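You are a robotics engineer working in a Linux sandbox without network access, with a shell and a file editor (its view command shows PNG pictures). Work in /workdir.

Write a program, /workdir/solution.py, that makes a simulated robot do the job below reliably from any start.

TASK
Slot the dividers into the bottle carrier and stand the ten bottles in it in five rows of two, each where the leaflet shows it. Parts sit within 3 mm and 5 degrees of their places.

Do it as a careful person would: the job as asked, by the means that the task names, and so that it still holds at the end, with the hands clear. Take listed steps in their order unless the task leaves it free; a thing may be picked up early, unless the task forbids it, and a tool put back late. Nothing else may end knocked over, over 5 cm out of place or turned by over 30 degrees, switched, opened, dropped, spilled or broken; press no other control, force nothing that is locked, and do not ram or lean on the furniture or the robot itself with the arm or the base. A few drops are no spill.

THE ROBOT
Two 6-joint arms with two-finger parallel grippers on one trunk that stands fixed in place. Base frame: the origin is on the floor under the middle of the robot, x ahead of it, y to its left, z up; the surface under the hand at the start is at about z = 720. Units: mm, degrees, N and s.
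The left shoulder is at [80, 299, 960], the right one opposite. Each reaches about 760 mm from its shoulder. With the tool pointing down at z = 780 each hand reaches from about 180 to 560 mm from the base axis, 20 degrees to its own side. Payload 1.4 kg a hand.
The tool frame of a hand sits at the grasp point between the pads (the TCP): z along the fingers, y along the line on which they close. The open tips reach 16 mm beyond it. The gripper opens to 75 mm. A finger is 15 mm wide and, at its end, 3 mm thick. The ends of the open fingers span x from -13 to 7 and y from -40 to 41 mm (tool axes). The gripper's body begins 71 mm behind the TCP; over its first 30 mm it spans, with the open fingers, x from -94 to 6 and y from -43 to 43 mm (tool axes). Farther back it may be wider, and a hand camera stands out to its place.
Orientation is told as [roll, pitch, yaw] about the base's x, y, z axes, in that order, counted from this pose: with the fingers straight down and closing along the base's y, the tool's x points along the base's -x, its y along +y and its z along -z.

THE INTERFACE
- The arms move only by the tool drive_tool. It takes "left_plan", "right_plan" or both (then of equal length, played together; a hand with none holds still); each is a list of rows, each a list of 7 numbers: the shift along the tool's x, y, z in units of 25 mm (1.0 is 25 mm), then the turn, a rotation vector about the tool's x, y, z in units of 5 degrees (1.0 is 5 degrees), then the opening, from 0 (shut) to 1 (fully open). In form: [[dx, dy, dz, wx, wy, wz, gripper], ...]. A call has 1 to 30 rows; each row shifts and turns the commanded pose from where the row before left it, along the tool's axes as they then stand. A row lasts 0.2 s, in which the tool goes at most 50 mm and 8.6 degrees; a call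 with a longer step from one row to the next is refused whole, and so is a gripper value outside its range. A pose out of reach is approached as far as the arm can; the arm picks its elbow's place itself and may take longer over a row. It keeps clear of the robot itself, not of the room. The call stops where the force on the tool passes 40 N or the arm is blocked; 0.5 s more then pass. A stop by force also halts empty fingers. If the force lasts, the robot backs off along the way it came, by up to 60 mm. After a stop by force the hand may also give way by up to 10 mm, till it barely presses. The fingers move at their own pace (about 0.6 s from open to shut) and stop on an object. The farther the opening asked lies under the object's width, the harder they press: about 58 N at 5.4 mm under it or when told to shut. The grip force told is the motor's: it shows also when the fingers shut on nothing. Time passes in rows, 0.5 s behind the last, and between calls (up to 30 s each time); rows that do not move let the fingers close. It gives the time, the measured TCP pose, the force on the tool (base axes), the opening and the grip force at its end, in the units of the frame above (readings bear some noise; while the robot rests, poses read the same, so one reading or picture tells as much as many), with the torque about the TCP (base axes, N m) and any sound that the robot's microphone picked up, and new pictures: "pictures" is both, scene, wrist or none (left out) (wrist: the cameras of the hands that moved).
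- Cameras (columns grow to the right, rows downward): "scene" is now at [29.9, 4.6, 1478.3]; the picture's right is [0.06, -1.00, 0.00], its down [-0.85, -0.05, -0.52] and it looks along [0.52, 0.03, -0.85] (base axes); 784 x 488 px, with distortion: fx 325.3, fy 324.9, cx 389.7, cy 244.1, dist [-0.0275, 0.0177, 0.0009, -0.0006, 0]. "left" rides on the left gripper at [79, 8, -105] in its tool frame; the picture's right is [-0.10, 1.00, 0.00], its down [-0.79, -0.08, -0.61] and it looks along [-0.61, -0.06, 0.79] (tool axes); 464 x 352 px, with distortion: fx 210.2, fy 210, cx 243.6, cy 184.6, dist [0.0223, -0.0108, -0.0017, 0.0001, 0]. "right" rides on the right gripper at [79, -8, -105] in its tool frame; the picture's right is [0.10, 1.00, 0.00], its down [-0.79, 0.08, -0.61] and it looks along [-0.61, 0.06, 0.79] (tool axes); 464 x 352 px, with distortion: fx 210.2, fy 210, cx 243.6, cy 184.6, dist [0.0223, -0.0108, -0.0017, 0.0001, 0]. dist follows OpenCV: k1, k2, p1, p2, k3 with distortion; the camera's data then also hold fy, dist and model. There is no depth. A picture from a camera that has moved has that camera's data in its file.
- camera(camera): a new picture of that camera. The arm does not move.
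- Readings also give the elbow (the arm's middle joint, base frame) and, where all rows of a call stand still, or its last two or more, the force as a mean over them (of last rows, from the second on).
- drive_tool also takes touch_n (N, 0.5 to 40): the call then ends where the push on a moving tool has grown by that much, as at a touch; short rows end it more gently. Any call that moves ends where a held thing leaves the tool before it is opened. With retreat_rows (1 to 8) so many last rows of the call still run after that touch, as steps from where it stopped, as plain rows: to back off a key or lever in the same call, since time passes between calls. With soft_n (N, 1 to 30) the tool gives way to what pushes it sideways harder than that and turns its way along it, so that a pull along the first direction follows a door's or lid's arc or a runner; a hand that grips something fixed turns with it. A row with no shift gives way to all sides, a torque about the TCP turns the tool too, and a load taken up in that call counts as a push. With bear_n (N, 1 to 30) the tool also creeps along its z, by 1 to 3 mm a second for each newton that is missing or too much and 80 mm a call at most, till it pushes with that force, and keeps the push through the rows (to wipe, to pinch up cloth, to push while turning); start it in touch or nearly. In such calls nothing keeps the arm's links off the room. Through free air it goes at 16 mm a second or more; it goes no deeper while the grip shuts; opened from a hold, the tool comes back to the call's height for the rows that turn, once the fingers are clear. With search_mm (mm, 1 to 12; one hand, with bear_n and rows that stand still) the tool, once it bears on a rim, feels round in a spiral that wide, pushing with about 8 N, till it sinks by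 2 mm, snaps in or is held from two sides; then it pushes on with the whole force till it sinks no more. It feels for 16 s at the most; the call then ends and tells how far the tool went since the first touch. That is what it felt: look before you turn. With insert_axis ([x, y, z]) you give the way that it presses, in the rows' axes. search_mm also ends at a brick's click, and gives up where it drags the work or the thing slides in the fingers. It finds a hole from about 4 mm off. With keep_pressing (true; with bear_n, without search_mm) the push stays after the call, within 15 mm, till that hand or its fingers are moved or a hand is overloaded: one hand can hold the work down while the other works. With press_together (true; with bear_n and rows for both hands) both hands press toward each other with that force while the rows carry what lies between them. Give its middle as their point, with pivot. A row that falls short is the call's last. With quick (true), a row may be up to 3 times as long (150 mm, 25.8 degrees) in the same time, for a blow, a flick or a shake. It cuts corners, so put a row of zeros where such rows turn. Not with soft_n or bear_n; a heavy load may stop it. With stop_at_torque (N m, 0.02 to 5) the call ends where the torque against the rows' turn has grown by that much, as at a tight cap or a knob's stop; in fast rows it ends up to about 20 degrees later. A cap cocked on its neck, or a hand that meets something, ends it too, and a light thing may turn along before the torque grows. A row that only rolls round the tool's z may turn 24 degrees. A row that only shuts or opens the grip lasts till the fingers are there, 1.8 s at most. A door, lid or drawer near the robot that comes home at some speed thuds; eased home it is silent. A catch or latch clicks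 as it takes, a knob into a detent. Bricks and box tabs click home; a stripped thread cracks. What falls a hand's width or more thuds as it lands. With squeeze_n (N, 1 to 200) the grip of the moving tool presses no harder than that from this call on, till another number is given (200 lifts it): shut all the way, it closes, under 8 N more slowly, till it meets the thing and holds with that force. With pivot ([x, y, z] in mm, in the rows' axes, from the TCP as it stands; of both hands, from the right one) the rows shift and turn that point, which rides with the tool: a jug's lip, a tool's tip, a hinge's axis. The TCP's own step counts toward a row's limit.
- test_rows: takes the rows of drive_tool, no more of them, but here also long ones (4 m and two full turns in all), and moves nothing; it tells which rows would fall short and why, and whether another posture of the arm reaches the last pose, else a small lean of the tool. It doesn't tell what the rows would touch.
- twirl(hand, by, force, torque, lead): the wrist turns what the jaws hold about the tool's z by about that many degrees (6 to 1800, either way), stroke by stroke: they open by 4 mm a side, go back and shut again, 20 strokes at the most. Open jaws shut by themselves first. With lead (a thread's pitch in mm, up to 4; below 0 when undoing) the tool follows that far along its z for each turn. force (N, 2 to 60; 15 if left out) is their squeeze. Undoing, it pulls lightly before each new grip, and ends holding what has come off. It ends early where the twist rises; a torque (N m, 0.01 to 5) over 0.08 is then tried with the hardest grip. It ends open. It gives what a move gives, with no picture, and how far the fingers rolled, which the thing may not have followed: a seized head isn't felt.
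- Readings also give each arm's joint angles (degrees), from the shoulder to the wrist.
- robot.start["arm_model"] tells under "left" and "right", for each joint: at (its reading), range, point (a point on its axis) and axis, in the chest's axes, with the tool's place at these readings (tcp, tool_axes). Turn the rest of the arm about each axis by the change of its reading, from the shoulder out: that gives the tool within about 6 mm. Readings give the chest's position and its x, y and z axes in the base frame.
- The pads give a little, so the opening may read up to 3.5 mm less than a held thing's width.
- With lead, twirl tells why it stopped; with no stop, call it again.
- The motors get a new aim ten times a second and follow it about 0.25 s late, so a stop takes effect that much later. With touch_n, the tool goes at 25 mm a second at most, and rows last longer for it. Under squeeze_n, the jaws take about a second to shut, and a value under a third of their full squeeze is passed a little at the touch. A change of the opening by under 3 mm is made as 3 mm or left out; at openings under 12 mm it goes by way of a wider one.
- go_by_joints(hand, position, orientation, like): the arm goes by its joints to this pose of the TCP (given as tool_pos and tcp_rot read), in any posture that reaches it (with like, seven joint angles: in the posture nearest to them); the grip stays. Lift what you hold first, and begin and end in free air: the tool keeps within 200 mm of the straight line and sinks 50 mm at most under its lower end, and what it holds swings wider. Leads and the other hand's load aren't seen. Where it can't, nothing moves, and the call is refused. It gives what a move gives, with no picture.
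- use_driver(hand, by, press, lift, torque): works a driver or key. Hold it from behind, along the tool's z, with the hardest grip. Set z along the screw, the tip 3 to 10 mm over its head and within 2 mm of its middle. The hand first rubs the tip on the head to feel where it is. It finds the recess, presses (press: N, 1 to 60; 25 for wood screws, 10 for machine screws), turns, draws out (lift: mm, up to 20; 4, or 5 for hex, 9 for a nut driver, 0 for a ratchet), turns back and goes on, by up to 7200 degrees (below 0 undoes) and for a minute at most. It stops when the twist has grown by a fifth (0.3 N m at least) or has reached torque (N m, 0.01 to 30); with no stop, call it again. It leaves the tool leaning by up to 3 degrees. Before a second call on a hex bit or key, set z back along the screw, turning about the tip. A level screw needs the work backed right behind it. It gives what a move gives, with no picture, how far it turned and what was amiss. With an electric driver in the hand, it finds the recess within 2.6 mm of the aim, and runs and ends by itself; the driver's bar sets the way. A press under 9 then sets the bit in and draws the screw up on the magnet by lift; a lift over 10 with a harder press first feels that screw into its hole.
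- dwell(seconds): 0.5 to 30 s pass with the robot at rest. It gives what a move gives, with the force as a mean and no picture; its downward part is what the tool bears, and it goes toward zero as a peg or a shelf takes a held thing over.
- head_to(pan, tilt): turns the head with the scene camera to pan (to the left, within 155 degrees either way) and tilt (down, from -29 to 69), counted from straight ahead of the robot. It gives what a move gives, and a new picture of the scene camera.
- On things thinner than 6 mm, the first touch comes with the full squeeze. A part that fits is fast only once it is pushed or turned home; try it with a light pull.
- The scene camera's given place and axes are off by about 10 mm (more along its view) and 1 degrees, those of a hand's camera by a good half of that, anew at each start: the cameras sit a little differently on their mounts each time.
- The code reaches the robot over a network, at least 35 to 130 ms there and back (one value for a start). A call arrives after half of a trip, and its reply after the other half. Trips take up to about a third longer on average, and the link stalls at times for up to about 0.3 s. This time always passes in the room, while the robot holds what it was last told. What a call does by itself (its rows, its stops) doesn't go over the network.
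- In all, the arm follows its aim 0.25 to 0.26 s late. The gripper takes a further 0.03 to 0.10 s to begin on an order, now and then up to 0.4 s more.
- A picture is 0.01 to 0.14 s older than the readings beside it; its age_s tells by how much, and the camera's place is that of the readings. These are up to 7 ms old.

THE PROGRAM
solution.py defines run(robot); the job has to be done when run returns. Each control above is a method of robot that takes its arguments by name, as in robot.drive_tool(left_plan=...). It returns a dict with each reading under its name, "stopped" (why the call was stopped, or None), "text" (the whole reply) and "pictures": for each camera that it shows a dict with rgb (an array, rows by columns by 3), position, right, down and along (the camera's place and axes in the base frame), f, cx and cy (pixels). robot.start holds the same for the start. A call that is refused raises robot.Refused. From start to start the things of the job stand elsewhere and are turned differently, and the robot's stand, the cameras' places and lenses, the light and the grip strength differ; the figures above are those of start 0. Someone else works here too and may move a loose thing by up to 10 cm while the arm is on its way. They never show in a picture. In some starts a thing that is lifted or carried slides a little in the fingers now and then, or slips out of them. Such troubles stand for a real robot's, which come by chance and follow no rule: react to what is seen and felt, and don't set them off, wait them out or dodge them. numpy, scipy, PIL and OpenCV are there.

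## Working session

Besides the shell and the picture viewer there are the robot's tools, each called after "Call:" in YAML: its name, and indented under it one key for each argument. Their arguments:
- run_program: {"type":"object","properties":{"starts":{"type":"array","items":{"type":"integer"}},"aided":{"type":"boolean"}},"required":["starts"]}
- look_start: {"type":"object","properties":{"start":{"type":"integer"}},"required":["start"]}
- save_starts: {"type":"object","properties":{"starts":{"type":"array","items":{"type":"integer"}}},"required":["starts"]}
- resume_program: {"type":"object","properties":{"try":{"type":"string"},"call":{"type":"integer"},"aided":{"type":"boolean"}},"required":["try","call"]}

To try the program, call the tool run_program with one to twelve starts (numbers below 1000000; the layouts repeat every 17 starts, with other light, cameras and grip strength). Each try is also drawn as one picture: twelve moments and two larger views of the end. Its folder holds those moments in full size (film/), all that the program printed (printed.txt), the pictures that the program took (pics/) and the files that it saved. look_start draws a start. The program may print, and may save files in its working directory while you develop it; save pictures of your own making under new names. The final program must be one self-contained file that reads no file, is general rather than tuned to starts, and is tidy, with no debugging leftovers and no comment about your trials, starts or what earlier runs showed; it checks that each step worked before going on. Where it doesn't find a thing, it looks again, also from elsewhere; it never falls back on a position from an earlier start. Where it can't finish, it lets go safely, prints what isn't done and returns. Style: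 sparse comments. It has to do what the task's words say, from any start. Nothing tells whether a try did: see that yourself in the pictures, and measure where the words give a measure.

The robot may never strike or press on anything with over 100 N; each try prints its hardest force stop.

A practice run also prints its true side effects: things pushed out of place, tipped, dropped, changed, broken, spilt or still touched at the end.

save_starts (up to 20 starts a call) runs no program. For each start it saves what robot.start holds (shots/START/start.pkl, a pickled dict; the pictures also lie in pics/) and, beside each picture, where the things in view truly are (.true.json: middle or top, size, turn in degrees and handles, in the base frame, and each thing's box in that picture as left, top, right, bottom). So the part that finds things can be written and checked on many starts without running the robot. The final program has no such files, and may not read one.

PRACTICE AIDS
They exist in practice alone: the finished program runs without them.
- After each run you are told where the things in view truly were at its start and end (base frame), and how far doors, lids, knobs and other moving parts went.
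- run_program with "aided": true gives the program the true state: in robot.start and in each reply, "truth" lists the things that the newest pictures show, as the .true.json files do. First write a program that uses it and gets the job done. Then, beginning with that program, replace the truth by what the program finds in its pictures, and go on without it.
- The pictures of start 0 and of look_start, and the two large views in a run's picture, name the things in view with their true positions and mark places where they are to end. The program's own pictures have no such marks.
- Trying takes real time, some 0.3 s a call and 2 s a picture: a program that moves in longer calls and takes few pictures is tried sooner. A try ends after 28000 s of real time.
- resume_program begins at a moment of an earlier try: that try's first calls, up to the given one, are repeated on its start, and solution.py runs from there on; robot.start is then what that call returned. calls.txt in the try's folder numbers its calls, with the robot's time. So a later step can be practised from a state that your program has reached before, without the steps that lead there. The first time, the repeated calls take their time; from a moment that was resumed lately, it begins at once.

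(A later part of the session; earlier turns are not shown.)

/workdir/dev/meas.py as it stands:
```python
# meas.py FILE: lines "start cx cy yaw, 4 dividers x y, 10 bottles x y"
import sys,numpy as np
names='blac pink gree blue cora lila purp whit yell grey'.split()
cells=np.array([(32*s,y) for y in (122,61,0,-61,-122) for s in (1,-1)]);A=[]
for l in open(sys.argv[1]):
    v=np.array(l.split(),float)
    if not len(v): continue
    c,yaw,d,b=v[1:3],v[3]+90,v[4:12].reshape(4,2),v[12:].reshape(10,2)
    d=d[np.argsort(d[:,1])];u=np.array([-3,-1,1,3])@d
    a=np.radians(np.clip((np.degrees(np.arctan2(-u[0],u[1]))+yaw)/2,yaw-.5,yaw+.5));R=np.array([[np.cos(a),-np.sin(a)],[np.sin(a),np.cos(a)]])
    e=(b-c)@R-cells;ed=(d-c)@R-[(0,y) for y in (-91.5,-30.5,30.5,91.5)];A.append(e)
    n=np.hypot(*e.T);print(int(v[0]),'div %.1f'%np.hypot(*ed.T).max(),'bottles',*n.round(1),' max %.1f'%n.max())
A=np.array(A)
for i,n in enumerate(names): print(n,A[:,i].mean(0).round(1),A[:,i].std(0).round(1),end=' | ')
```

Call:
run_program:
  starts: [101,102,103,104,105,106,107,108,109,110]

```text
start 101: the program ran to its end; ended at 933 s after 853 calls; force stops 0; side effects: none; picture: runs/032_start101/film.png
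truly, at the start (base frame, mm): bottle carrier middle [548.0, -6.0, 771.0], turned -97.0 degrees; divider middle [551.0, 398.0, 760.0], turned -84.0 degrees; divider middle [556.0, 348.0, 760.0], turned -84.0 degrees; divider middle [561.0, 299.0, 760.0], turned -84.0 degrees; divider middle [566.0, 249.0, 760.0], turned -84.0 degrees; small black sports bottle middle [399.0, -367.0, 801.0], turned 1.0 degrees; small pink bottle middle [436.0, 311.0, 792.0], turned 43.0 degrees; small green bottle middle [568.0, -232.0, 798.0], turned 75.0 degrees; small blue bottle middle [397.0, -277.0, 793.0], turned 112.0 degrees; coral pocket flask middle [445.0, 225.0, 800.0], turned 154.0 degrees; small lilac bottle middle [572.0, -404.0, 798.0], turned -174.0 degrees; purple pocket flask middle [482.0, -234.0, 800.0], turned -137.0 degrees; small white bottle middle [427.0, 397.0, 799.0], turned -95.0 degrees; small yellow bottle middle [486.0, -406.0, 785.0], turned -63.0 degrees; small grey bottle middle [539.0, -319.0, 787.0], turned -26.0 degrees; small bottle tray middle [484.0, -320.0, 726.0], turned -89.0 degrees
truly, at the end (base frame, mm): bottle carrier middle [547.0, -6.0, 771.0], turned -97.0 degrees; divider middle [537.0, -98.0, 766.0], turned -97.0 degrees; divider middle [544.0, -37.0, 766.0], turned -97.0 degrees; divider middle [552.0, 24.0, 766.0], turned -97.0 degrees; divider middle [558.0, 84.0, 766.0], turned -96.0 degrees; small black sports bottle middle [594.0, 113.0, 808.0], turned -16.0 degrees; small pink bottle middle [530.0, 117.0, 798.0], turned -13.0 degrees; small green bottle middle [586.0, 51.0, 804.0], turned 128.0 degrees; small blue bottle middle [522.0, 56.0, 799.0], turned 154.0 degrees; coral pocket flask middle [579.0, -10.0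, 806.0], turned 166.0 degrees; small lilac bottle middle [515.0, -3.0, 804.0], turned -134.0 degrees; purple pocket flask middle [572.0, -71.0, 806.0], turned -84.0 degrees; small white bottle middle [509.0, -62.0, 805.0], turned -69.0 degrees; small yellow bottle middle [565.0, -132.0, 791.0], turned 22.0 degrees; small grey bottle middle [502.0, -124.0, 793.0], turned 16.0 degrees; small bottle tray middle [484.0, -320.0, 726.0], turned -89.0 degrees

start 102: the program ran to its end; ended at 1018 s after 1119 calls; force stops 1, the hardest at 40 N; side effects: none; picture: runs/032_start102/film.png
truly, at the start (base frame, mm): bottle carrier middle [580.0, 10.0, 771.0], turned -75.0 degrees; divider middle [554.0, 425.0, 760.0], turned -94.0 degrees; divider middle [550.0, 375.0, 760.0], turned -94.0 degrees; divider middle [547.0, 325.0, 760.0], turned -94.0 degrees; divider middle [543.0, 275.0, 760.0], turned -94.0 degrees; small black sports bottle middle [391.0, -375.0, 801.0], turned 1.0 degrees; small pink bottle middle [426.0, 359.0, 792.0], turned 33.0 degrees; small green bottle middle [561.0, -241.0, 798.0], turned 75.0 degrees; small blue bottle middle [390.0, -285.0, 793.0], turned 112.0 degrees; coral pocket flask middle [419.0, 273.0, 800.0], turned 144.0 degrees; small lilac bottle middle [564.0, -413.0, 798.0], turned -174.0 degrees; purple pocket flask middle [475.0, -242.0, 800.0], turned -137.0 degrees; small white bottle middle [432.0, 445.0, 799.0], turned -105.0 degrees; small yellow bottle middle [478.0, -414.0, 785.0], turned -63.0 degrees; small grey bottle middle [532.0, -328.0, 787.0], turned -26.0 degrees; small bottle tray middle [477.0, -328.0, 726.0], turned -89.0 degrees
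truly, at the end (base frame, mm): bottle carrier middle [580.0, 10.0, 771.0], turned -75.0 degrees; divider middle [588.0, -19.0, 766.0], turned -75.0 degrees; divider middle [604.0, -78.0, 766.0], turned -75.0 degrees; divider middle [572.0, 40.0, 766.0], turned -75.0 degrees; divider middle [557.0, 98.0, 766.0], turned -75.0 degrees; small black sports bottle middle [580.0, 137.0, 808.0], turned 6.0 degrees; small pink bottle middle [518.0, 119.0, 798.0], turned -49.0 degrees; small green bottle middle [596.0, 77.0, 804.0], turned 121.0 degrees; small blue bottle middle [533.0, 62.0, 799.0], turned 178.0 degrees; coral pocket flask middle [611.0, 19.0, 806.0], turned 87.0 degrees; small lilac bottle middle [550.0, 2.0, 804.0], turned -109.0 degrees; purple pocket flask middle [626.0, -41.0, 806.0], turned -132.0 degrees; small white bottle middle [564.0, -56.0, 805.0], turned -179.0 degrees; small yellow bottle middle [643.0, -99.0, 791.0], turned 44.0 degrees; small grey bottle middle [581.0, -116.0, 793.0], turned 41.0 degrees; small bottle tray middle [477.0, -328.0, 726.0], turned -89.0 degrees

start 103: the program ran to its end; ended at 942 s after 972 calls; force stops 0; side effects: none; picture: runs/032_start103/film.png
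truly, at the start (base frame, mm): bottle carrier middle [559.0, -4.0, 771.0], turned -92.0 degrees; divider middle [565.0, 381.0, 760.0], turned -91.0 degrees; divider middle [564.0, 331.0, 760.0], turned -91.0 degrees; divider middle [562.0, 281.0, 760.0], turned -91.0 degrees; divider middle [561.0, 231.0, 760.0], turned -91.0 degrees; small black sports bottle middle [394.0, -378.0, 801.0], turned -1.0 degrees; small pink bottle middle [440.0, 309.0, 792.0], turned 36.0 degrees; small green bottle middle [568.0, -250.0, 798.0], turned 73.0 degrees; small blue bottle middle [395.0, -288.0, 793.0], turned 110.0 degrees; coral pocket flask middle [438.0, 223.0, 800.0], turned 147.0 degrees; small lilac bottle middle [565.0, -422.0, 798.0], turned -176.0 degrees; purple pocket flask middle [482.0, -248.0, 800.0], turned -139.0 degrees; small white bottle middle [442.0, 395.0, 799.0], turned -102.0 degrees; small yellow bottle middle [479.0, -420.0, 785.0], turned -65.0 degrees; small grey bottle middle [536.0, -335.0, 787.0], turned -28.0 degrees; small bottle tray middle [481.0, -334.0, 726.0], turned -91.0 degrees
truly, at the end (base frame, mm): bottle carrier middle [559.0, -4.0, 771.0], turned -92.0 degrees; divider middle [555.0, -95.0, 766.0], turned -92.0 degrees; divider middle [558.0, -34.0, 766.0], turned -93.0 degrees; divider middle [561.0, 26.0, 766.0], turned -93.0 degrees; divider middle [563.0, 87.0, 766.0], turned -92.0 degrees; small black sports bottle middle [597.0, 116.0, 808.0], turned -23.0 degrees; small pink bottle middle [533.0, 119.0, 798.0], turned -26.0 degrees; small green bottle middle [593.0, 54.0, 804.0], turned 140.0 degrees; small blue bottle middle [529.0, 58.0, 799.0], turned 160.0 degrees; coral pocket flask middle [590.0, -5.0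, 806.0], turned 144.0 degrees; small lilac bottle middle [527.0, -3.0, 804.0], turned -129.0 degrees; purple pocket flask middle [588.0, -66.0, 806.0], turned -78.0 degrees; small white bottle middle [525.0, -63.0, 805.0], turned -73.0 degrees; small yellow bottle middle [586.0, -128.0, 791.0], turned 14.0 degrees; small grey bottle middle [522.0, -125.0, 793.0], turned 16.0 degrees; small bottle tray middle [481.0, -334.0, 726.0], turned -91.0 degrees

start 104: the program ran to its end; ended at 925 s after 896 calls; force stops 0; side effects: none; picture: runs/032_start104/film.png
truly, at the start (base frame, mm): bottle carrier middle [549.0, -10.0, 771.0], turned -99.0 degrees; divider middle [547.0, 412.0, 760.0], turned -86.0 degrees; divider middle [551.0, 362.0, 760.0], turned -86.0 degrees; divider middle [555.0, 312.0, 760.0], turned -86.0 degrees; divider middle [559.0, 262.0, 760.0], turned -86.0 degrees; small black sports bottle middle [398.0, -381.0, 801.0], turned 0.0 degrees; small pink bottle middle [430.0, 328.0, 792.0], turned 41.0 degrees; small green bottle middle [571.0, -251.0, 798.0], turned 74.0 degrees; small blue bottle middle [399.0, -291.0, 793.0], turned 111.0 degrees; coral pocket flask middle [437.0, 242.0, 800.0], turned 152.0 degrees; small lilac bottle middle [570.0, -423.0, 798.0], turned -175.0 degrees; purple pocket flask middle [485.0, -251.0, 800.0], turned -138.0 degrees; small white bottle middle [424.0, 414.0, 799.0], turned -97.0 degrees; small yellow bottle middle [484.0, -423.0, 785.0], turned -64.0 degrees; small grey bottle middle [540.0, -337.0, 787.0], turned -27.0 degrees; small bottle tray middle [485.0, -337.0, 726.0], turned -90.0 degrees
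truly, at the end (base frame, mm): bottle carrier middle [549.0, -9.0, 771.0], turned -99.0 degrees; divider middle [536.0, -100.0, 766.0], turned -99.0 degrees; divider middle [545.0, -40.0, 766.0], turned -99.0 degrees; divider middle [553.0, 21.0, 766.0], turned -99.0 degrees; divider middle [563.0, 81.0, 766.0], turned -99.0 degrees; small black sports bottle middle [598.0, 106.0, 808.0], turned -32.0 degrees; small pink bottle middle [534.0, 116.0, 798.0], turned -18.0 degrees; small green bottle middle [590.0, 47.0, 804.0], turned 145.0 degrees; small blue bottle middle [526.0, 55.0, 799.0], turned 151.0 degrees; coral pocket flask middle [582.0, -14.0, 806.0], turned 16.0 degrees; small lilac bottle middle [517.0, -5.0, 804.0], turned -126.0 degrees; purple pocket flask middle [572.0, -75.0, 806.0], turned -87.0 degrees; small white bottle middle [509.0, -65.0, 805.0], turned -160.0 degrees; small yellow bottle middle [561.0, -136.0, 791.0], turned 14.0 degrees; small grey bottle middle [500.0, -126.0, 793.0], turned 28.0 degrees; small bottle tray middle [485.0, -337.0, 726.0], turned -90.0 degrees

start 105: the program ran to its end; ended at 878 s after 791 calls; force stops 0; side effects: none; picture: runs/032_start105/film.png
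truly, at the start (base frame, mm): bottle carrier middle [573.0, -6.0, 771.0], turned -94.0 degrees; divider middle [518.0, 395.0, 760.0], turned -91.0 degrees; divider middle [517.0, 345.0, 760.0], turned -91.0 degrees; divider middle [515.0, 295.0, 760.0], turned -91.0 degrees; divider middle [514.0, 245.0, 760.0], turned -91.0 degrees; small black sports bottle middle [399.0, -399.0, 801.0], turned 0.0 degrees; small pink bottle middle [393.0, 323.0, 792.0], turned 36.0 degrees; small green bottle middle [571.0, -268.0, 798.0], turned 74.0 degrees; small blue bottle middle [399.0, -309.0, 793.0], turned 111.0 degrees; coral pocket flask middle [391.0, 237.0, 800.0], turned 147.0 degrees; small lilac bottle middle [571.0, -440.0, 798.0], turned -175.0 degrees; purple pocket flask middle [485.0, -268.0, 800.0], turned -138.0 degrees; small white bottle middle [395.0, 409.0, 799.0], turned -102.0 degrees; small yellow bottle middle [485.0, -440.0, 785.0], turned -64.0 degrees; small grey bottle middle [540.0, -354.0, 787.0], turned -27.0 degrees; small bottle tray middle [485.0, -354.0, 726.0], turned -90.0 degrees
truly, at the end (base frame, mm): bottle carrier middle [573.0, -6.0, 771.0], turned -94.0 degrees; divider middle [567.0, -97.0, 766.0], turned -94.0 degrees; divider middle [571.0, -36.0, 766.0], turned -94.0 degrees; divider middle [575.0, 24.0, 766.0], turned -94.0 degrees; divider middle [579.0, 85.0, 766.0], turned -94.0 degrees; small black sports bottle middle [612.0, 114.0, 808.0], turned -24.0 degrees; small pink bottle middle [550.0, 118.0, 798.0], turned -47.0 degrees; small green bottle middle [609.0, 52.0, 804.0], turned 131.0 degrees; small blue bottle middle [545.0, 57.0, 799.0], turned 157.0 degrees; coral pocket flask middle [604.0, -8.0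, 806.0], turned 130.0 degrees; small lilac bottle middle [541.0, -5.0, 804.0], turned -118.0 degrees; purple pocket flask middle [601.0, -70.0, 806.0], turned -71.0 degrees; small white bottle middle [536.0, -65.0, 805.0], turned -146.0 degrees; small yellow bottle middle [596.0, -130.0, 791.0], turned 23.0 degrees; small grey bottle middle [532.0, -126.0, 793.0], turned 39.0 degrees; small bottle tray middle [485.0, -354.0, 726.0], turned -90.0 degrees

start 106: the program ran to its end; ended at 819 s after 782 calls; force stops 0; side effects: none; picture: runs/032_start106/film.png
truly, at the start (base frame, mm): bottle carrier middle [530.0, 9.0, 771.0], turned -97.0 degrees; divider middle [542.0, 402.0, 760.0], turned -92.0 degrees; divider middle [541.0, 352.0, 760.0], turned -92.0 degrees; divider middle [539.0, 302.0, 760.0], turned -92.0 degrees; divider middle [538.0, 252.0, 760.0], turned -92.0 degrees; small black sports bottle middle [396.0, -347.0, 801.0], turned 1.0 degrees; small pink bottle middle [417.0, 330.0, 792.0], turned 35.0 degrees; small green bottle middle [567.0, -215.0, 798.0], turned 75.0 degrees; small blue bottle middle [395.0, -257.0, 793.0], turned 112.0 degrees; coral pocket flask middle [415.0, 244.0, 800.0], turned 146.0 degrees; small lilac bottle middle [569.0, -387.0, 798.0], turned -174.0 degrees; purple pocket flask middle [481.0, -216.0, 800.0], turned -137.0 degrees; small white bottle middle [419.0, 416.0, 799.0], turned -103.0 degrees; small yellow bottle middle [483.0, -388.0, 785.0], turned -63.0 degrees; small grey bottle middle [537.0, -301.0, 787.0], turned -26.0 degrees; small bottle tray middle [482.0, -302.0, 726.0], turned -89.0 degrees
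truly, at the end (base frame, mm): bottle carrier middle [530.0, 9.0, 771.0], turned -97.0 degrees; divider middle [520.0, -82.0, 766.0], turned -97.0 degrees; divider middle [527.0, -21.0, 766.0], turned -97.0 degrees; divider middle [534.0, 39.0, 766.0], turned -97.0 degrees; divider middle [541.0, 99.0, 766.0], turned -97.0 degrees; small black sports bottle middle [576.0, 126.0, 808.0], turned -23.0 degrees; small pink bottle middle [513.0, 133.0, 798.0], turned -40.0 degrees; small green bottle middle [568.0, 65.0, 804.0], turned 134.0 degrees; small blue bottle middle [505.0, 73.0, 799.0], turned 145.0 degrees; coral pocket flask middle [561.0, 5.0, 806.0], turned 140.0 degrees; small lilac bottle middle [498.0, 12.0, 804.0], turned -134.0 degrees; purple pocket flask middle [555.0, -55.0, 806.0], turned -87.0 degrees; small white bottle middle [490.0, -46.0, 805.0], turned 130.0 degrees; small yellow bottle middle [549.0, -117.0, 791.0], turned 11.0 degrees; small grey bottle middle [484.0, -109.0, 793.0], turned 19.0 degrees; divider tray middle [505.0, 328.0, 732.0], turned -92.0 degrees

start 107: the program ran to its end; ended at 863 s after 799 calls; force stops 0; side effects: none; picture: runs/032_start107/film.png
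truly, at the start (base frame, mm): bottle carrier middle [575.0, -2.0, 771.0], turned -94.0 degrees; divider middle [533.0, 400.0, 760.0], turned -84.0 degrees; divider middle [538.0, 350.0, 760.0], turned -84.0 degrees; divider middle [543.0, 300.0, 760.0], turned -84.0 degrees; divider middle [548.0, 250.0, 760.0], turned -84.0 degrees; small black sports bottle middle [399.0, -360.0, 801.0], turned 0.0 degrees; small pink bottle middle [418.0, 313.0, 792.0], turned 43.0 degrees; small green bottle middle [571.0, -229.0, 798.0], turned 74.0 degrees; small blue bottle middle [399.0, -270.0, 793.0], turned 111.0 degrees; coral pocket flask middle [427.0, 227.0, 800.0], turned 154.0 degrees; small lilac bottle middle [571.0, -401.0, 798.0], turned -175.0 degrees; purple pocket flask middle [485.0, -229.0, 800.0], turned -138.0 degrees; small white bottle middle [410.0, 398.0, 799.0], turned -95.0 degrees; small yellow bottle middle [485.0, -401.0, 785.0], turned -64.0 degrees; small grey bottle middle [540.0, -315.0, 787.0], turned -27.0 degrees; small bottle tray middle [485.0, -315.0, 726.0], turned -90.0 degrees
truly, at the end (base frame, mm): bottle carrier middle [575.0, -2.0, 771.0], turned -94.0 degrees; divider middle [569.0, -93.0, 766.0], turned -94.0 degrees; divider middle [574.0, -33.0, 766.0], turned -94.0 degrees; divider middle [578.0, 28.0, 766.0], turned -94.0 degrees; divider middle [583.0, 89.0, 766.0], turned -94.0 degrees; small black sports bottle middle [617.0, 117.0, 808.0], turned -22.0 degrees; small pink bottle middle [553.0, 120.0, 798.0], turned 82.0 degrees; small green bottle middle [610.0, 56.0, 804.0], turned 133.0 degrees; small blue bottle middle [549.0, 62.0, 799.0], turned -160.0 degrees; coral pocket flask middle [605.0, -4.0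, 806.0], turned 152.0 degrees; small lilac bottle middle [545.0, 1.0, 804.0], turned -126.0 degrees; purple pocket flask middle [602.0, -65.0, 806.0], turned -78.0 degrees; small white bottle middle [540.0, -60.0, 805.0], turned -137.0 degrees; small yellow bottle middle [599.0, -126.0, 791.0], turned -5.0 degrees; small grey bottle middle [536.0, -121.0, 793.0], turned 21.0 degrees; divider tray middle [506.0, 322.0, 732.0], turned -84.0 degrees

start 108: the program ran to its end; ended at 1116 s after 1104 calls; force stops 0; side effects: none; picture: runs/032_start108/film.png
truly, at the start (base frame, mm): bottle carrier middle [574.0, -21.0, 771.0], turned -104.0 degrees; divider middle [573.0, 401.0, 760.0], turned -100.0 degrees; divider middle [564.0, 352.0, 760.0], turned -100.0 degrees; divider middle [556.0, 302.0, 760.0], turned -100.0 degrees; divider middle [548.0, 253.0, 760.0], turned -100.0 degrees; small black sports bottle middle [391.0, -396.0, 801.0], turned -2.0 degrees; small pink bottle middle [439.0, 347.0, 792.0], turned 27.0 degrees; small green bottle middle [566.0, -269.0, 798.0], turned 72.0 degrees; small blue bottle middle [393.0, -306.0, 793.0], turned 109.0 degrees; coral pocket flask middle [425.0, 263.0, 800.0], turned 138.0 degrees; small lilac bottle middle [562.0, -441.0, 798.0], turned -177.0 degrees; purple pocket flask middle [480.0, -267.0, 800.0], turned -140.0 degrees; small white bottle middle [453.0, 432.0, 799.0], turned -111.0 degrees; small yellow bottle middle [476.0, -439.0, 785.0], turned -66.0 degrees; small grey bottle middle [533.0, -354.0, 787.0], turned -29.0 degrees; small bottle tray middle [478.0, -353.0, 726.0], turned -92.0 degrees
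truly, at the end (base frame, mm): bottle carrier middle [574.0, -21.0, 771.0], turned -104.0 degrees; divider middle [552.0, -110.0, 766.0], turned -104.0 degrees; divider middle [567.0, -51.0, 766.0], turned -104.0 degrees; divider middle [581.0, 8.0, 766.0], turned -104.0 degrees; divider middle [597.0, 68.0, 766.0], turned -104.0 degrees; small black sports bottle middle [636.0, 89.0, 808.0], turned -27.0 degrees; small pink bottle middle [572.0, 104.0, 798.0], turned 3.0 degrees; small green bottle middle [619.0, 30.0, 804.0], turned 139.0 degrees; small blue bottle middle [558.0, 46.0, 799.0], turned 135.0 degrees; coral pocket flask middle [605.0, -28.0, 806.0], turned 129.0 degrees; small lilac bottle middle [542.0, -14.0, 804.0], turned -141.0 degrees; purple pocket flask middle [591.0, -87.0, 806.0], turned -83.0 degrees; small white bottle middle [529.0, -71.0, 805.0], turned -126.0 degrees; small yellow bottle middle [575.0, -146.0, 791.0], turned 10.0 degrees; small grey bottle middle [513.0, -131.0, 793.0], turned 24.0 degrees; small bottle tray middle [478.0, -353.0, 726.0], turned -92.0 degrees

start 109: the program ran to its end; ended at 873 s after 866 calls; force stops 0; side effects: none; picture: runs/032_start109/film.png
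truly, at the start (base frame, mm): bottle carrier middle [562.0, 6.0, 771.0], turned -90.0 degrees; divider middle [552.0, 391.0, 760.0], turned -87.0 degrees; divider middle [554.0, 341.0, 760.0], turned -87.0 degrees; divider middle [557.0, 291.0, 760.0], turned -87.0 degrees; divider middle [559.0, 241.0, 760.0], turned -87.0 degrees; small black sports bottle middle [398.0, -346.0, 801.0], turned -1.0 degrees; small pink bottle middle [433.0, 310.0, 792.0], turned 40.0 degrees; small green bottle middle [572.0, -217.0, 798.0], turned 73.0 degrees; small blue bottle middle [399.0, -256.0, 793.0], turned 110.0 degrees; coral pocket flask middle [437.0, 224.0, 800.0], turned 151.0 degrees; small lilac bottle middle [569.0, -389.0, 798.0], turned -176.0 degrees; purple pocket flask middle [486.0, -216.0, 800.0], turned -139.0 degrees; small white bottle middle [429.0, 396.0, 799.0], turned -98.0 degrees; small yellow bottle middle [483.0, -388.0, 785.0], turned -65.0 degrees; small grey bottle middle [540.0, -303.0, 787.0], turned -28.0 degrees; small bottle tray middle [485.0, -302.0, 726.0], turned -91.0 degrees
truly, at the end (base frame, mm): bottle carrier middle [562.0, 6.0, 771.0], turned -90.0 degrees; divider middle [563.0, -86.0, 766.0], turned -90.0 degrees; divider middle [563.0, -25.0, 766.0], turned -90.0 degrees; divider middle [562.0, 35.0, 766.0], turned -90.0 degrees; divider middle [562.0, 98.0, 766.0], turned -90.0 degrees; small black sports bottle middle [594.0, 127.0, 808.0], turned -32.0 degrees; small pink bottle middle [530.0, 126.0, 798.0], turned -10.0 degrees; small green bottle middle [594.0, 67.0, 804.0], turned 141.0 degrees; small blue bottle middle [529.0, 66.0, 799.0], turned 129.0 degrees; coral pocket flask middle [594.0, 6.0, 806.0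], turned 160.0 degrees; small lilac bottle middle [530.0, 4.0, 804.0], turned -116.0 degrees; purple pocket flask middle [594.0, -55.0, 806.0], turned -78.0 degrees; small white bottle middle [531.0, -55.0, 805.0], turned -79.0 degrees; small yellow bottle middle [593.0, -117.0, 791.0], turned -4.0 degrees; small grey bottle middle [531.0, -118.0, 793.0], turned 22.0 degrees; small bottle tray middle [485.0, -302.0, 726.0], turned -91.0 degrees

start 110: the program ran to its end; ended at 1295 s after 1311 calls; force stops 0; side effects: none; picture: runs/032_start110/film.png
truly, at the start (base frame, mm): bottle carrier middle [569.0, 17.0, 771.0], turned -80.0 degrees; divider middle [538.0, 443.0, 760.0], turned -79.0 degrees; divider middle [548.0, 394.0, 760.0], turned -79.0 degrees; divider middle [558.0, 345.0, 760.0], turned -79.0 degrees; divider middle [568.0, 296.0, 760.0], turned -79.0 degrees; small black sports bottle middle [395.0, -400.0, 801.0], turned 3.0 degrees; small pink bottle middle [433.0, 345.0, 792.0], turned 48.0 degrees; small green bottle middle [560.0, -260.0, 798.0], turned 77.0 degrees; small blue bottle middle [390.0, -310.0, 793.0], turned 114.0 degrees; coral pocket flask middle [450.0, 261.0, 800.0], turned 159.0 degrees; small lilac bottle middle [569.0, -432.0, 798.0], turned -172.0 degrees; purple pocket flask middle [474.0, -265.0, 800.0], turned -135.0 degrees; small white bottle middle [416.0, 429.0, 799.0], turned -90.0 degrees; small yellow bottle middle [483.0, -437.0, 785.0], turned -61.0 degrees; small grey bottle middle [534.0, -348.0, 787.0], turned -24.0 degrees; small bottle tray middle [479.0, -351.0, 726.0], turned -87.0 degrees
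truly, at the end (base frame, mm): bottle carrier middle [569.0, 17.0, 771.0], turned -80.0 degrees; divider middle [584.0, -72.0, 766.0], turned -80.0 degrees; divider middle [575.0, -12.0, 766.0], turned -80.0 degrees; divider middle [564.0, 47.0, 766.0], turned -80.0 degrees; divider middle [553.0, 107.0, 766.0], turned -80.0 degrees; small black sports bottle middle [580.0, 144.0, 808.0], turned -12.0 degrees; small pink bottle middle [517.0, 131.0, 798.0], turned 93.0 degrees; small green bottle middle [590.0, 84.0, 804.0], turned 109.0 degrees; small blue bottle middle [528.0, 72.0, 799.0], turned -152.0 degrees; coral pocket flask middle [601.0, 23.0, 806.0], turned 132.0 degrees; small lilac bottle middle [537.0, 11.0, 804.0], turned -114.0 degrees; purple pocket flask middle [611.0, -38.0, 806.0], turned -63.0 degrees; small white bottle middle [547.0, -47.0, 805.0], turned -177.0 degrees; small yellow bottle middle [621.0, -97.0, 791.0], turned 32.0 degrees; small grey bottle middle [557.0, -109.0, 793.0], turned 39.0 degrees; small bottle tray middle [479.0, -351.0, 726.0], turned -87.0 degrees
```

```bash
cd /workdir/dev; cat > m032.txt <<E
101 547 -6 -97 537 -98 544 -37 552 24 558 84 594 113 530 117 586 51 522 56 579 -10 515 -3 572 -71 509 -62 565 -132 502 -124
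102 580 10 -75 588 -19 604 -78 572 40 557 98 580 137 518 119 596 77 533 62 611 19 550 2 626 -41 564 -56 643 -99 581 -116
103 559 -4 -92 555 -95 558 -34 561 26 563 87 597 116 533 119 593 54 529 58 590 -5 527 -3 588 -66 525 -63 586 -128 522 -125
104 549 -9 -99 536 -100 545 -40 553 21 563 81 598 106 534 116 590 47 526 55 582 -14 517 -5 572 -75 509 -65 561 -136 500 -126
105 573 -6 -94 567 -97 571 -36 575 24 579 85 612 114 550 118 609 52 545 57 604 -8 541 -5 601 -70 536 -65 596 -130 532 -126
106 530 9 -97 520 -82 527 -21 534 39 541 99 576 126 513 133 568 65 505 73 561 5 498 12 555 -55 490 -46 549 -117 484 -109
107 575 -2 -94 569 -93 574 -33 578 28 583 89 617 117 553 120 610 56 549 62 605 -4 545 1 602 -65 540 -60 599 -126 536 -121
108 574 -21 -104 552 -110 567 -51 581 8 597 68 636 89 572 104 619 30 558 46 605 -28 542 -14 591 -87 529 -71 575 -146 513 -131
109 562 6 -90 563 -86 563 -25 562 35 562 98 594 127 530 126 594 67 529 66 594 6 530 4 594 -55 531 -55 593 -117 531 -118
110 569 17 -80 584 -72 575 -12 564 47 553 107 580 144 517 131 590 84 528 72 601 23 537 11 611 -38 547 -47 621 -97 557 -109
E
python meas.py m032.txt; echo; for d in ../runs/032_*; do echo $d $(wc -c < $d/printed.txt); done; ls ../runs/032_start102; grep -n -i "stop" ../runs/032_start102/calls.txt | head
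```

```text
101 div 1.5 bottles 1.8 2.0 0.2 2.4 0.3 0.8 0.8 1.3 1.3 1.5  max 2.4
102 div 0.8 bottles 1.1 0.7 0.9 1.4 0.7 1.0 0.8 1.5 0.8 0.4  max 1.5
103 div 0.9 bottles 1.3 1.1 1.7 0.5 1.0 0.3 0.6 0.8 0.8 0.4  max 1.7
104 div 1.0 bottles 1.3 1.9 0.6 1.3 1.4 0.9 1.0 1.0 2.0 1.6  max 2.0
105 div 0.4 bottles 1.3 0.7 0.7 0.2 0.9 1.2 1.0 1.0 0.7 0.9  max 1.3
106 div 0.9 bottles 0.4 1.0 1.3 0.6 0.8 0.8 0.6 2.0 2.0 0.7  max 2.0
107 div 1.4 bottles 1.3 2.3 1.4 1.7 1.9 2.0 0.5 1.4 0.9 1.8  max 2.3
108 div 0.8 bottles 1.5 1.3 0.9 0.2 0.8 1.2 1.2 1.6 1.2 0.7  max 1.6
109 div 1.5 bottles 1.2 1.9 0.2 1.2 0.1 1.9 0.2 0.8 1.8 2.0  max 2.0
110 div 1.4 bottles 1.4 0.9 1.4 1.1 0.7 0.7 0.4 1.9 0.9 1.6  max 1.9
blac [0.4 0.1] [0.9 0.9] | pink [ 0.3 -1. ] [0.8 0.7] | gree [-0.2 -0.3] [0.6 0.8] | blue [ 0.  -0.3] [0.7 1. ] | cora [-0.2  0.2] [0.9 0.3] | lila [ 0.1 -0.6] [0.7 0.7] | purp [ 0.  -0.1] [0.5 0.6] | whit [0.1 0.8] [0.9 0.8] | yell [ 0.  -0.3] [1.  0.8] | grey [ 0.3 -0.4] [1.  0.7] | 
../runs/032_start101 0
../runs/032_start102 0
../runs/032_start103 0
../runs/032_start104 0
../runs/032_start105 0
../runs/032_start106 0
../runs/032_start107 0
../runs/032_start108 0
../runs/032_start109 0
../runs/032_start110 0
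calls.txt
film
film.png
pics
printed.txt
solution.py
```

View /workdir/runs/032_start102/film.png

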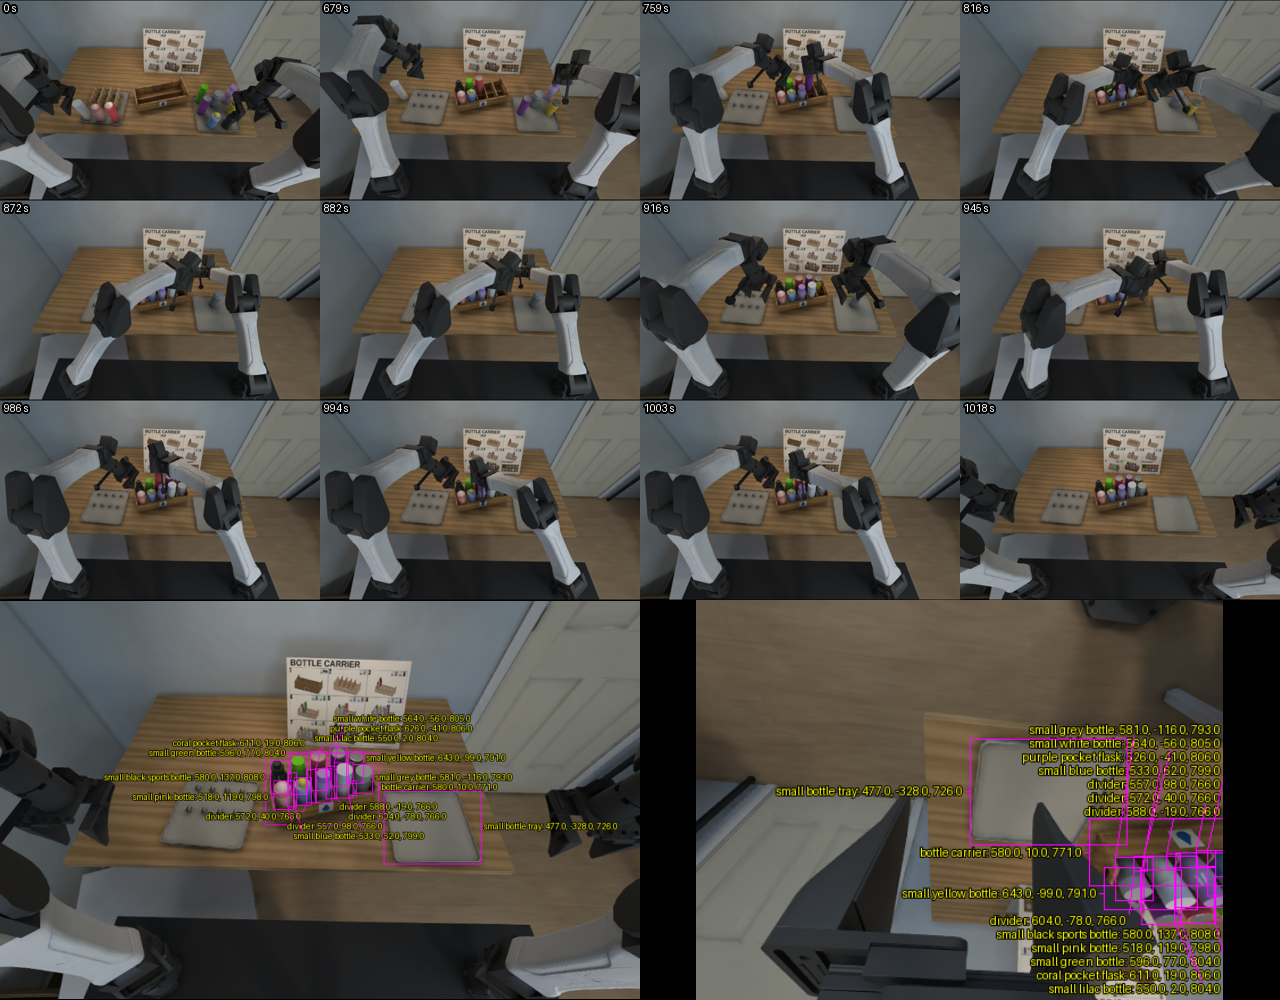

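```bash
cd /workdir; cmp solution.py runs/032_start102/solution.py && echo same; head -20 runs/032_start102/calls.txt | cut -c1-220; echo ...; cat runs/032_*/calls.txt | sed -E 's/[-0-9.]+/N/g' | cut -c1-150 | sort | uniq -c | sort -rn | head -20; ls runs/032_start102/pics | wc -l; ls runs/032_start102/pics | sed -n '1,6p;$p'; ls runs/032_start102/film
```

```text
same
1 0.8 s go_by_joints
2 1.6 s go_by_joints
3 3.8 s drive_tool
4 5.6 s drive_tool
5 5.6 s camera
6 5.7 s camera
7 5.7 s camera
8 10.8 s camera
9 10.9 s camera
10 10.9 s camera
11 14.9 s drive_tool
12 18.4 s drive_tool
13 18.5 s camera
14 18.5 s camera
15 18.6 s camera
16 21.4 s drive_tool
17 23.8 s drive_tool
18 23.8 s camera
19 23.8 s camera
20 23.9 s camera
...
   6107 N N s camera
   3362 N N s drive_tool
     24 N N s go_by_joints
1474
000_left.json
000_left.png
000_right.json
000_right.png
000_scene.json
000_scene.png
999_right.png
00_0s.png
01_679s.png
02_759s.png
03_816s.png
04_872s.png
05_882s.png
06_916s.png
07_945s.png
08_986s.png
09_994s.png
10_1003s.png
11_1018s.png
```

View /workdir/runs/032_start110/film.png

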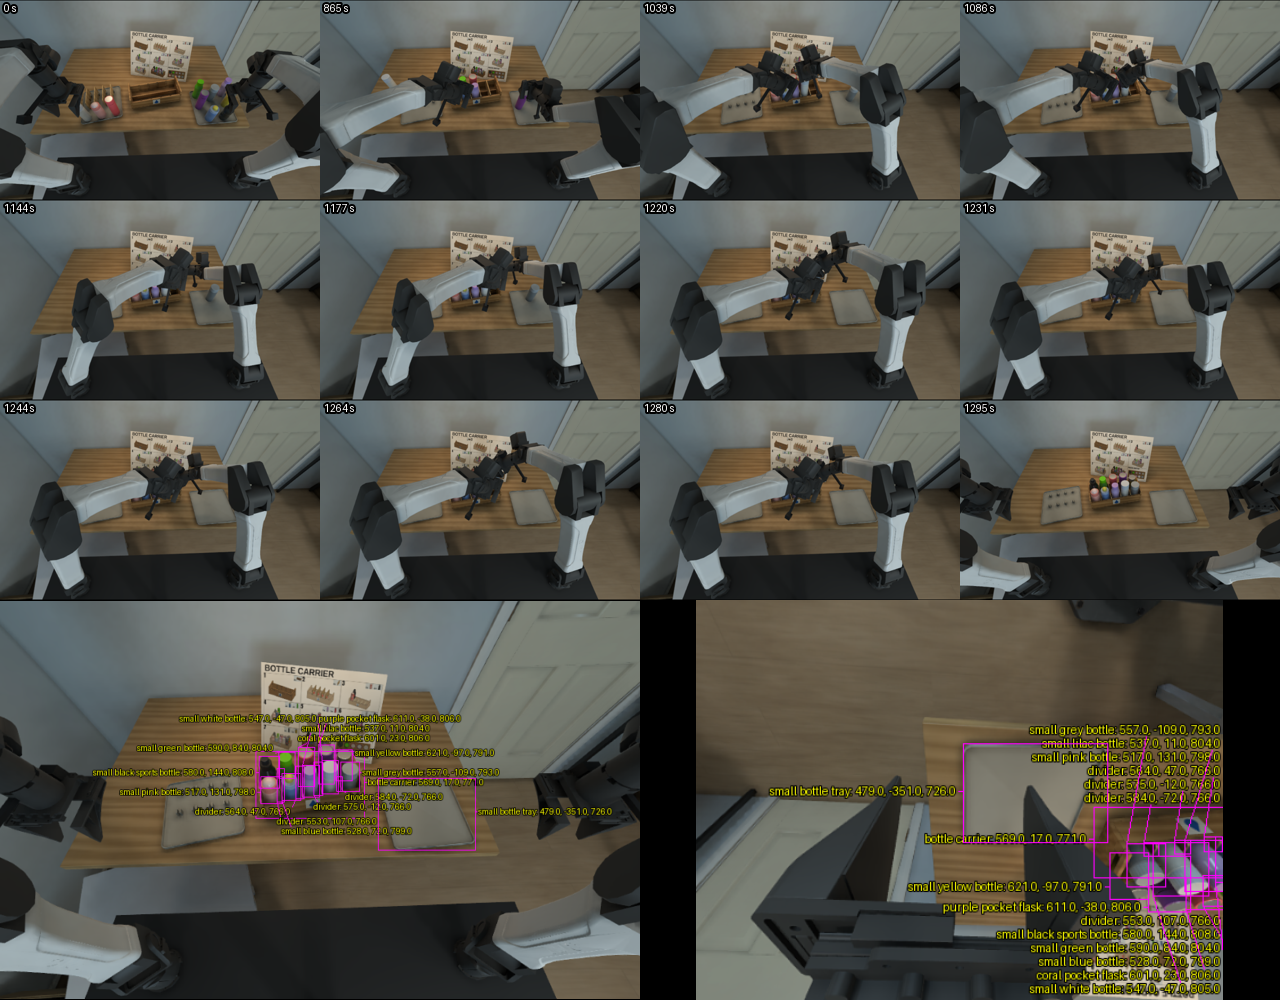

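```bash
cd /workdir; grep -H go_by runs/032_*/calls.txt | awk -F: '{split($2,a," "); if (a[1]>2) print}'; ls runs/032_start102/pics | sort -n | sed -n '7,20p'; cat runs/032_start102/pics/$(ls runs/032_start102/pics | sort -n | grep json | sed -n 20p) | head -c 900
```

```text
runs/032_start102/calls.txt:105 119.3 s go_by_joints
runs/032_start103/calls.txt:912 884.4 s go_by_joints
runs/032_start104/calls.txt:550 561.2 s go_by_joints
runs/032_start110/calls.txt:638 646.2 s go_by_joints
006_left.json
006_left.png
007_right.json
007_right.png
008_scene.json
008_scene.png
009_left.json
009_left.png
011_right.json
011_right.png
012_scene.json
012_scene.png
016_left.json
016_left.png
{"position": [310.1, 274.2, 969.3], "right": [0.0535, 0.9982, 0.0271], "down": [0.4786, -0.0495, 0.8766], "along": [0.8765, -0.0339, -0.4804], "f": 210.2, "cx": 243.6, "cy": 184.6, "fy": 210.0, "dist": [0.0223, -0.0108, -0.0017, 0.0001, 0], "model": "radial", "age_s": 0.042}
```

```bash
cd /workdir; cat > dev/around.py <<'E'
# around.py RUN CALL [before] [after]: the pictures taken round a call
import sys,os,cv2,numpy as np
run='/workdir/runs/'+sys.argv[1];call=int(sys.argv[2]);nb,na=(int(x) for x in (sys.argv[3:5] or (6,6)))
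calls=[l.split() for l in open(run+'/calls.txt')];cams=[c for c in calls if c[3]=='camera']
pics=sorted((p for p in os.listdir(run+'/pics') if p.endswith('png') and not p.startswith('000')),key=lambda p:int(p.split('_')[0]))
print(len(cams),len(pics));k=sum(int(c[0])<call for c in cams);T=[]
for c,p in list(zip(cams,pics))[k-nb:k+na]:
    im=cv2.imread(run+'/pics/'+p)
    if 'scene' in p: im=im[60:412,160:624]
    im=np.clip(im*min(110/im.mean(),3),0,255).astype(np.uint8).copy()
    cv2.putText(im,'%s %ss %s'%(c[0],c[1],p[:-4]),(4,16),0,.55,(0,255,255) if int(c[0])<call else (0,255,0),1);T.append(im)
while len(T)%3:T.append(0*T[0])
cv2.imwrite('/workdir/v/a_%s.png'%sys.argv[1][-3:],np.vstack([np.hstack(T[i:i+3]) for i in range(0,len(T),3)]))
print(' | '.join('%s %s %s'%(c[0],c[1],c[3][:3]) for c in calls[call-14:call+12]))
E
python dev/around.py 032_start102 105 6 3; python dev/around.py 032_start103 912 6 3; python dev/around.py 032_start104 550 6 3; python dev/around.py 032_start110 638 6 3
```

```text
734 734
92 107.4 dri | 93 107.4 cam | 94 107.4 cam | 95 107.5 cam | 96 114.5 dri | 97 114.6 cam | 98 114.6 cam | 99 114.7 cam | 100 116.9 dri | 101 117.0 cam | 102 117.0 cam | 103 117.0 cam | 104 118.5 dri | 105 119.3 go_ | 106 121.3 dri | 107 122.7 dri | 108 122.9 cam | 109 123.0 cam | 110 123.0 cam | 111 127.5 dri | 112 127.6 cam | 113 127.6 cam | 114 127.7 cam | 115 130.3 dri | 116 130.4 cam | 117 130.4 cam
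624 624
899 870.0 dri | 900 872.1 dri | 901 872.1 cam | 902 872.2 cam | 903 872.2 cam | 904 877.6 dri | 905 877.7 cam | 906 877.7 cam | 907 877.8 cam | 908 880.1 dri | 909 880.2 cam | 910 881.8 dri | 911 883.6 dri | 912 884.4 go_ | 913 885.7 dri | 914 886.7 dri | 915 888.0 dri | 916 888.1 cam | 917 888.1 cam | 918 888.2 cam | 919 891.4 dri | 920 894.4 dri | 921 894.4 cam | 922 894.5 cam | 923 894.5 cam | 924 898.2 dri
575 575
537 542.0 dri | 538 542.1 cam | 539 542.1 cam | 540 542.2 cam | 541 548.6 dri | 542 554.2 dri | 543 554.3 cam | 544 554.4 cam | 545 554.5 cam | 546 557.1 dri | 547 557.1 cam | 548 558.7 dri | 549 560.4 dri | 550 561.2 go_ | 551 562.2 dri | 552 563.5 dri | 553 564.9 dri | 554 565.0 cam | 555 565.1 cam | 556 565.1 cam | 557 568.8 dri | 558 573.0 dri | 559 573.1 cam | 560 573.2 cam | 561 573.2 cam | 562 578.8 dri
857 857
625 632.7 dri | 626 635.5 dri | 627 635.6 cam | 628 635.7 cam | 629 635.9 cam | 630 638.2 dri | 631 638.3 cam | 632 638.4 cam | 633 638.5 cam | 634 641.6 dri | 635 641.8 cam | 636 643.4 dri | 637 645.4 dri | 638 646.2 go_ | 639 647.6 dri | 640 648.6 dri | 641 650.1 dri | 642 650.2 cam | 643 650.3 cam | 644 650.4 cam | 645 654.6 dri | 646 657.3 dri | 647 657.4 cam | 648 657.5 cam | 649 657.6 cam | 650 662.2 dri
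```

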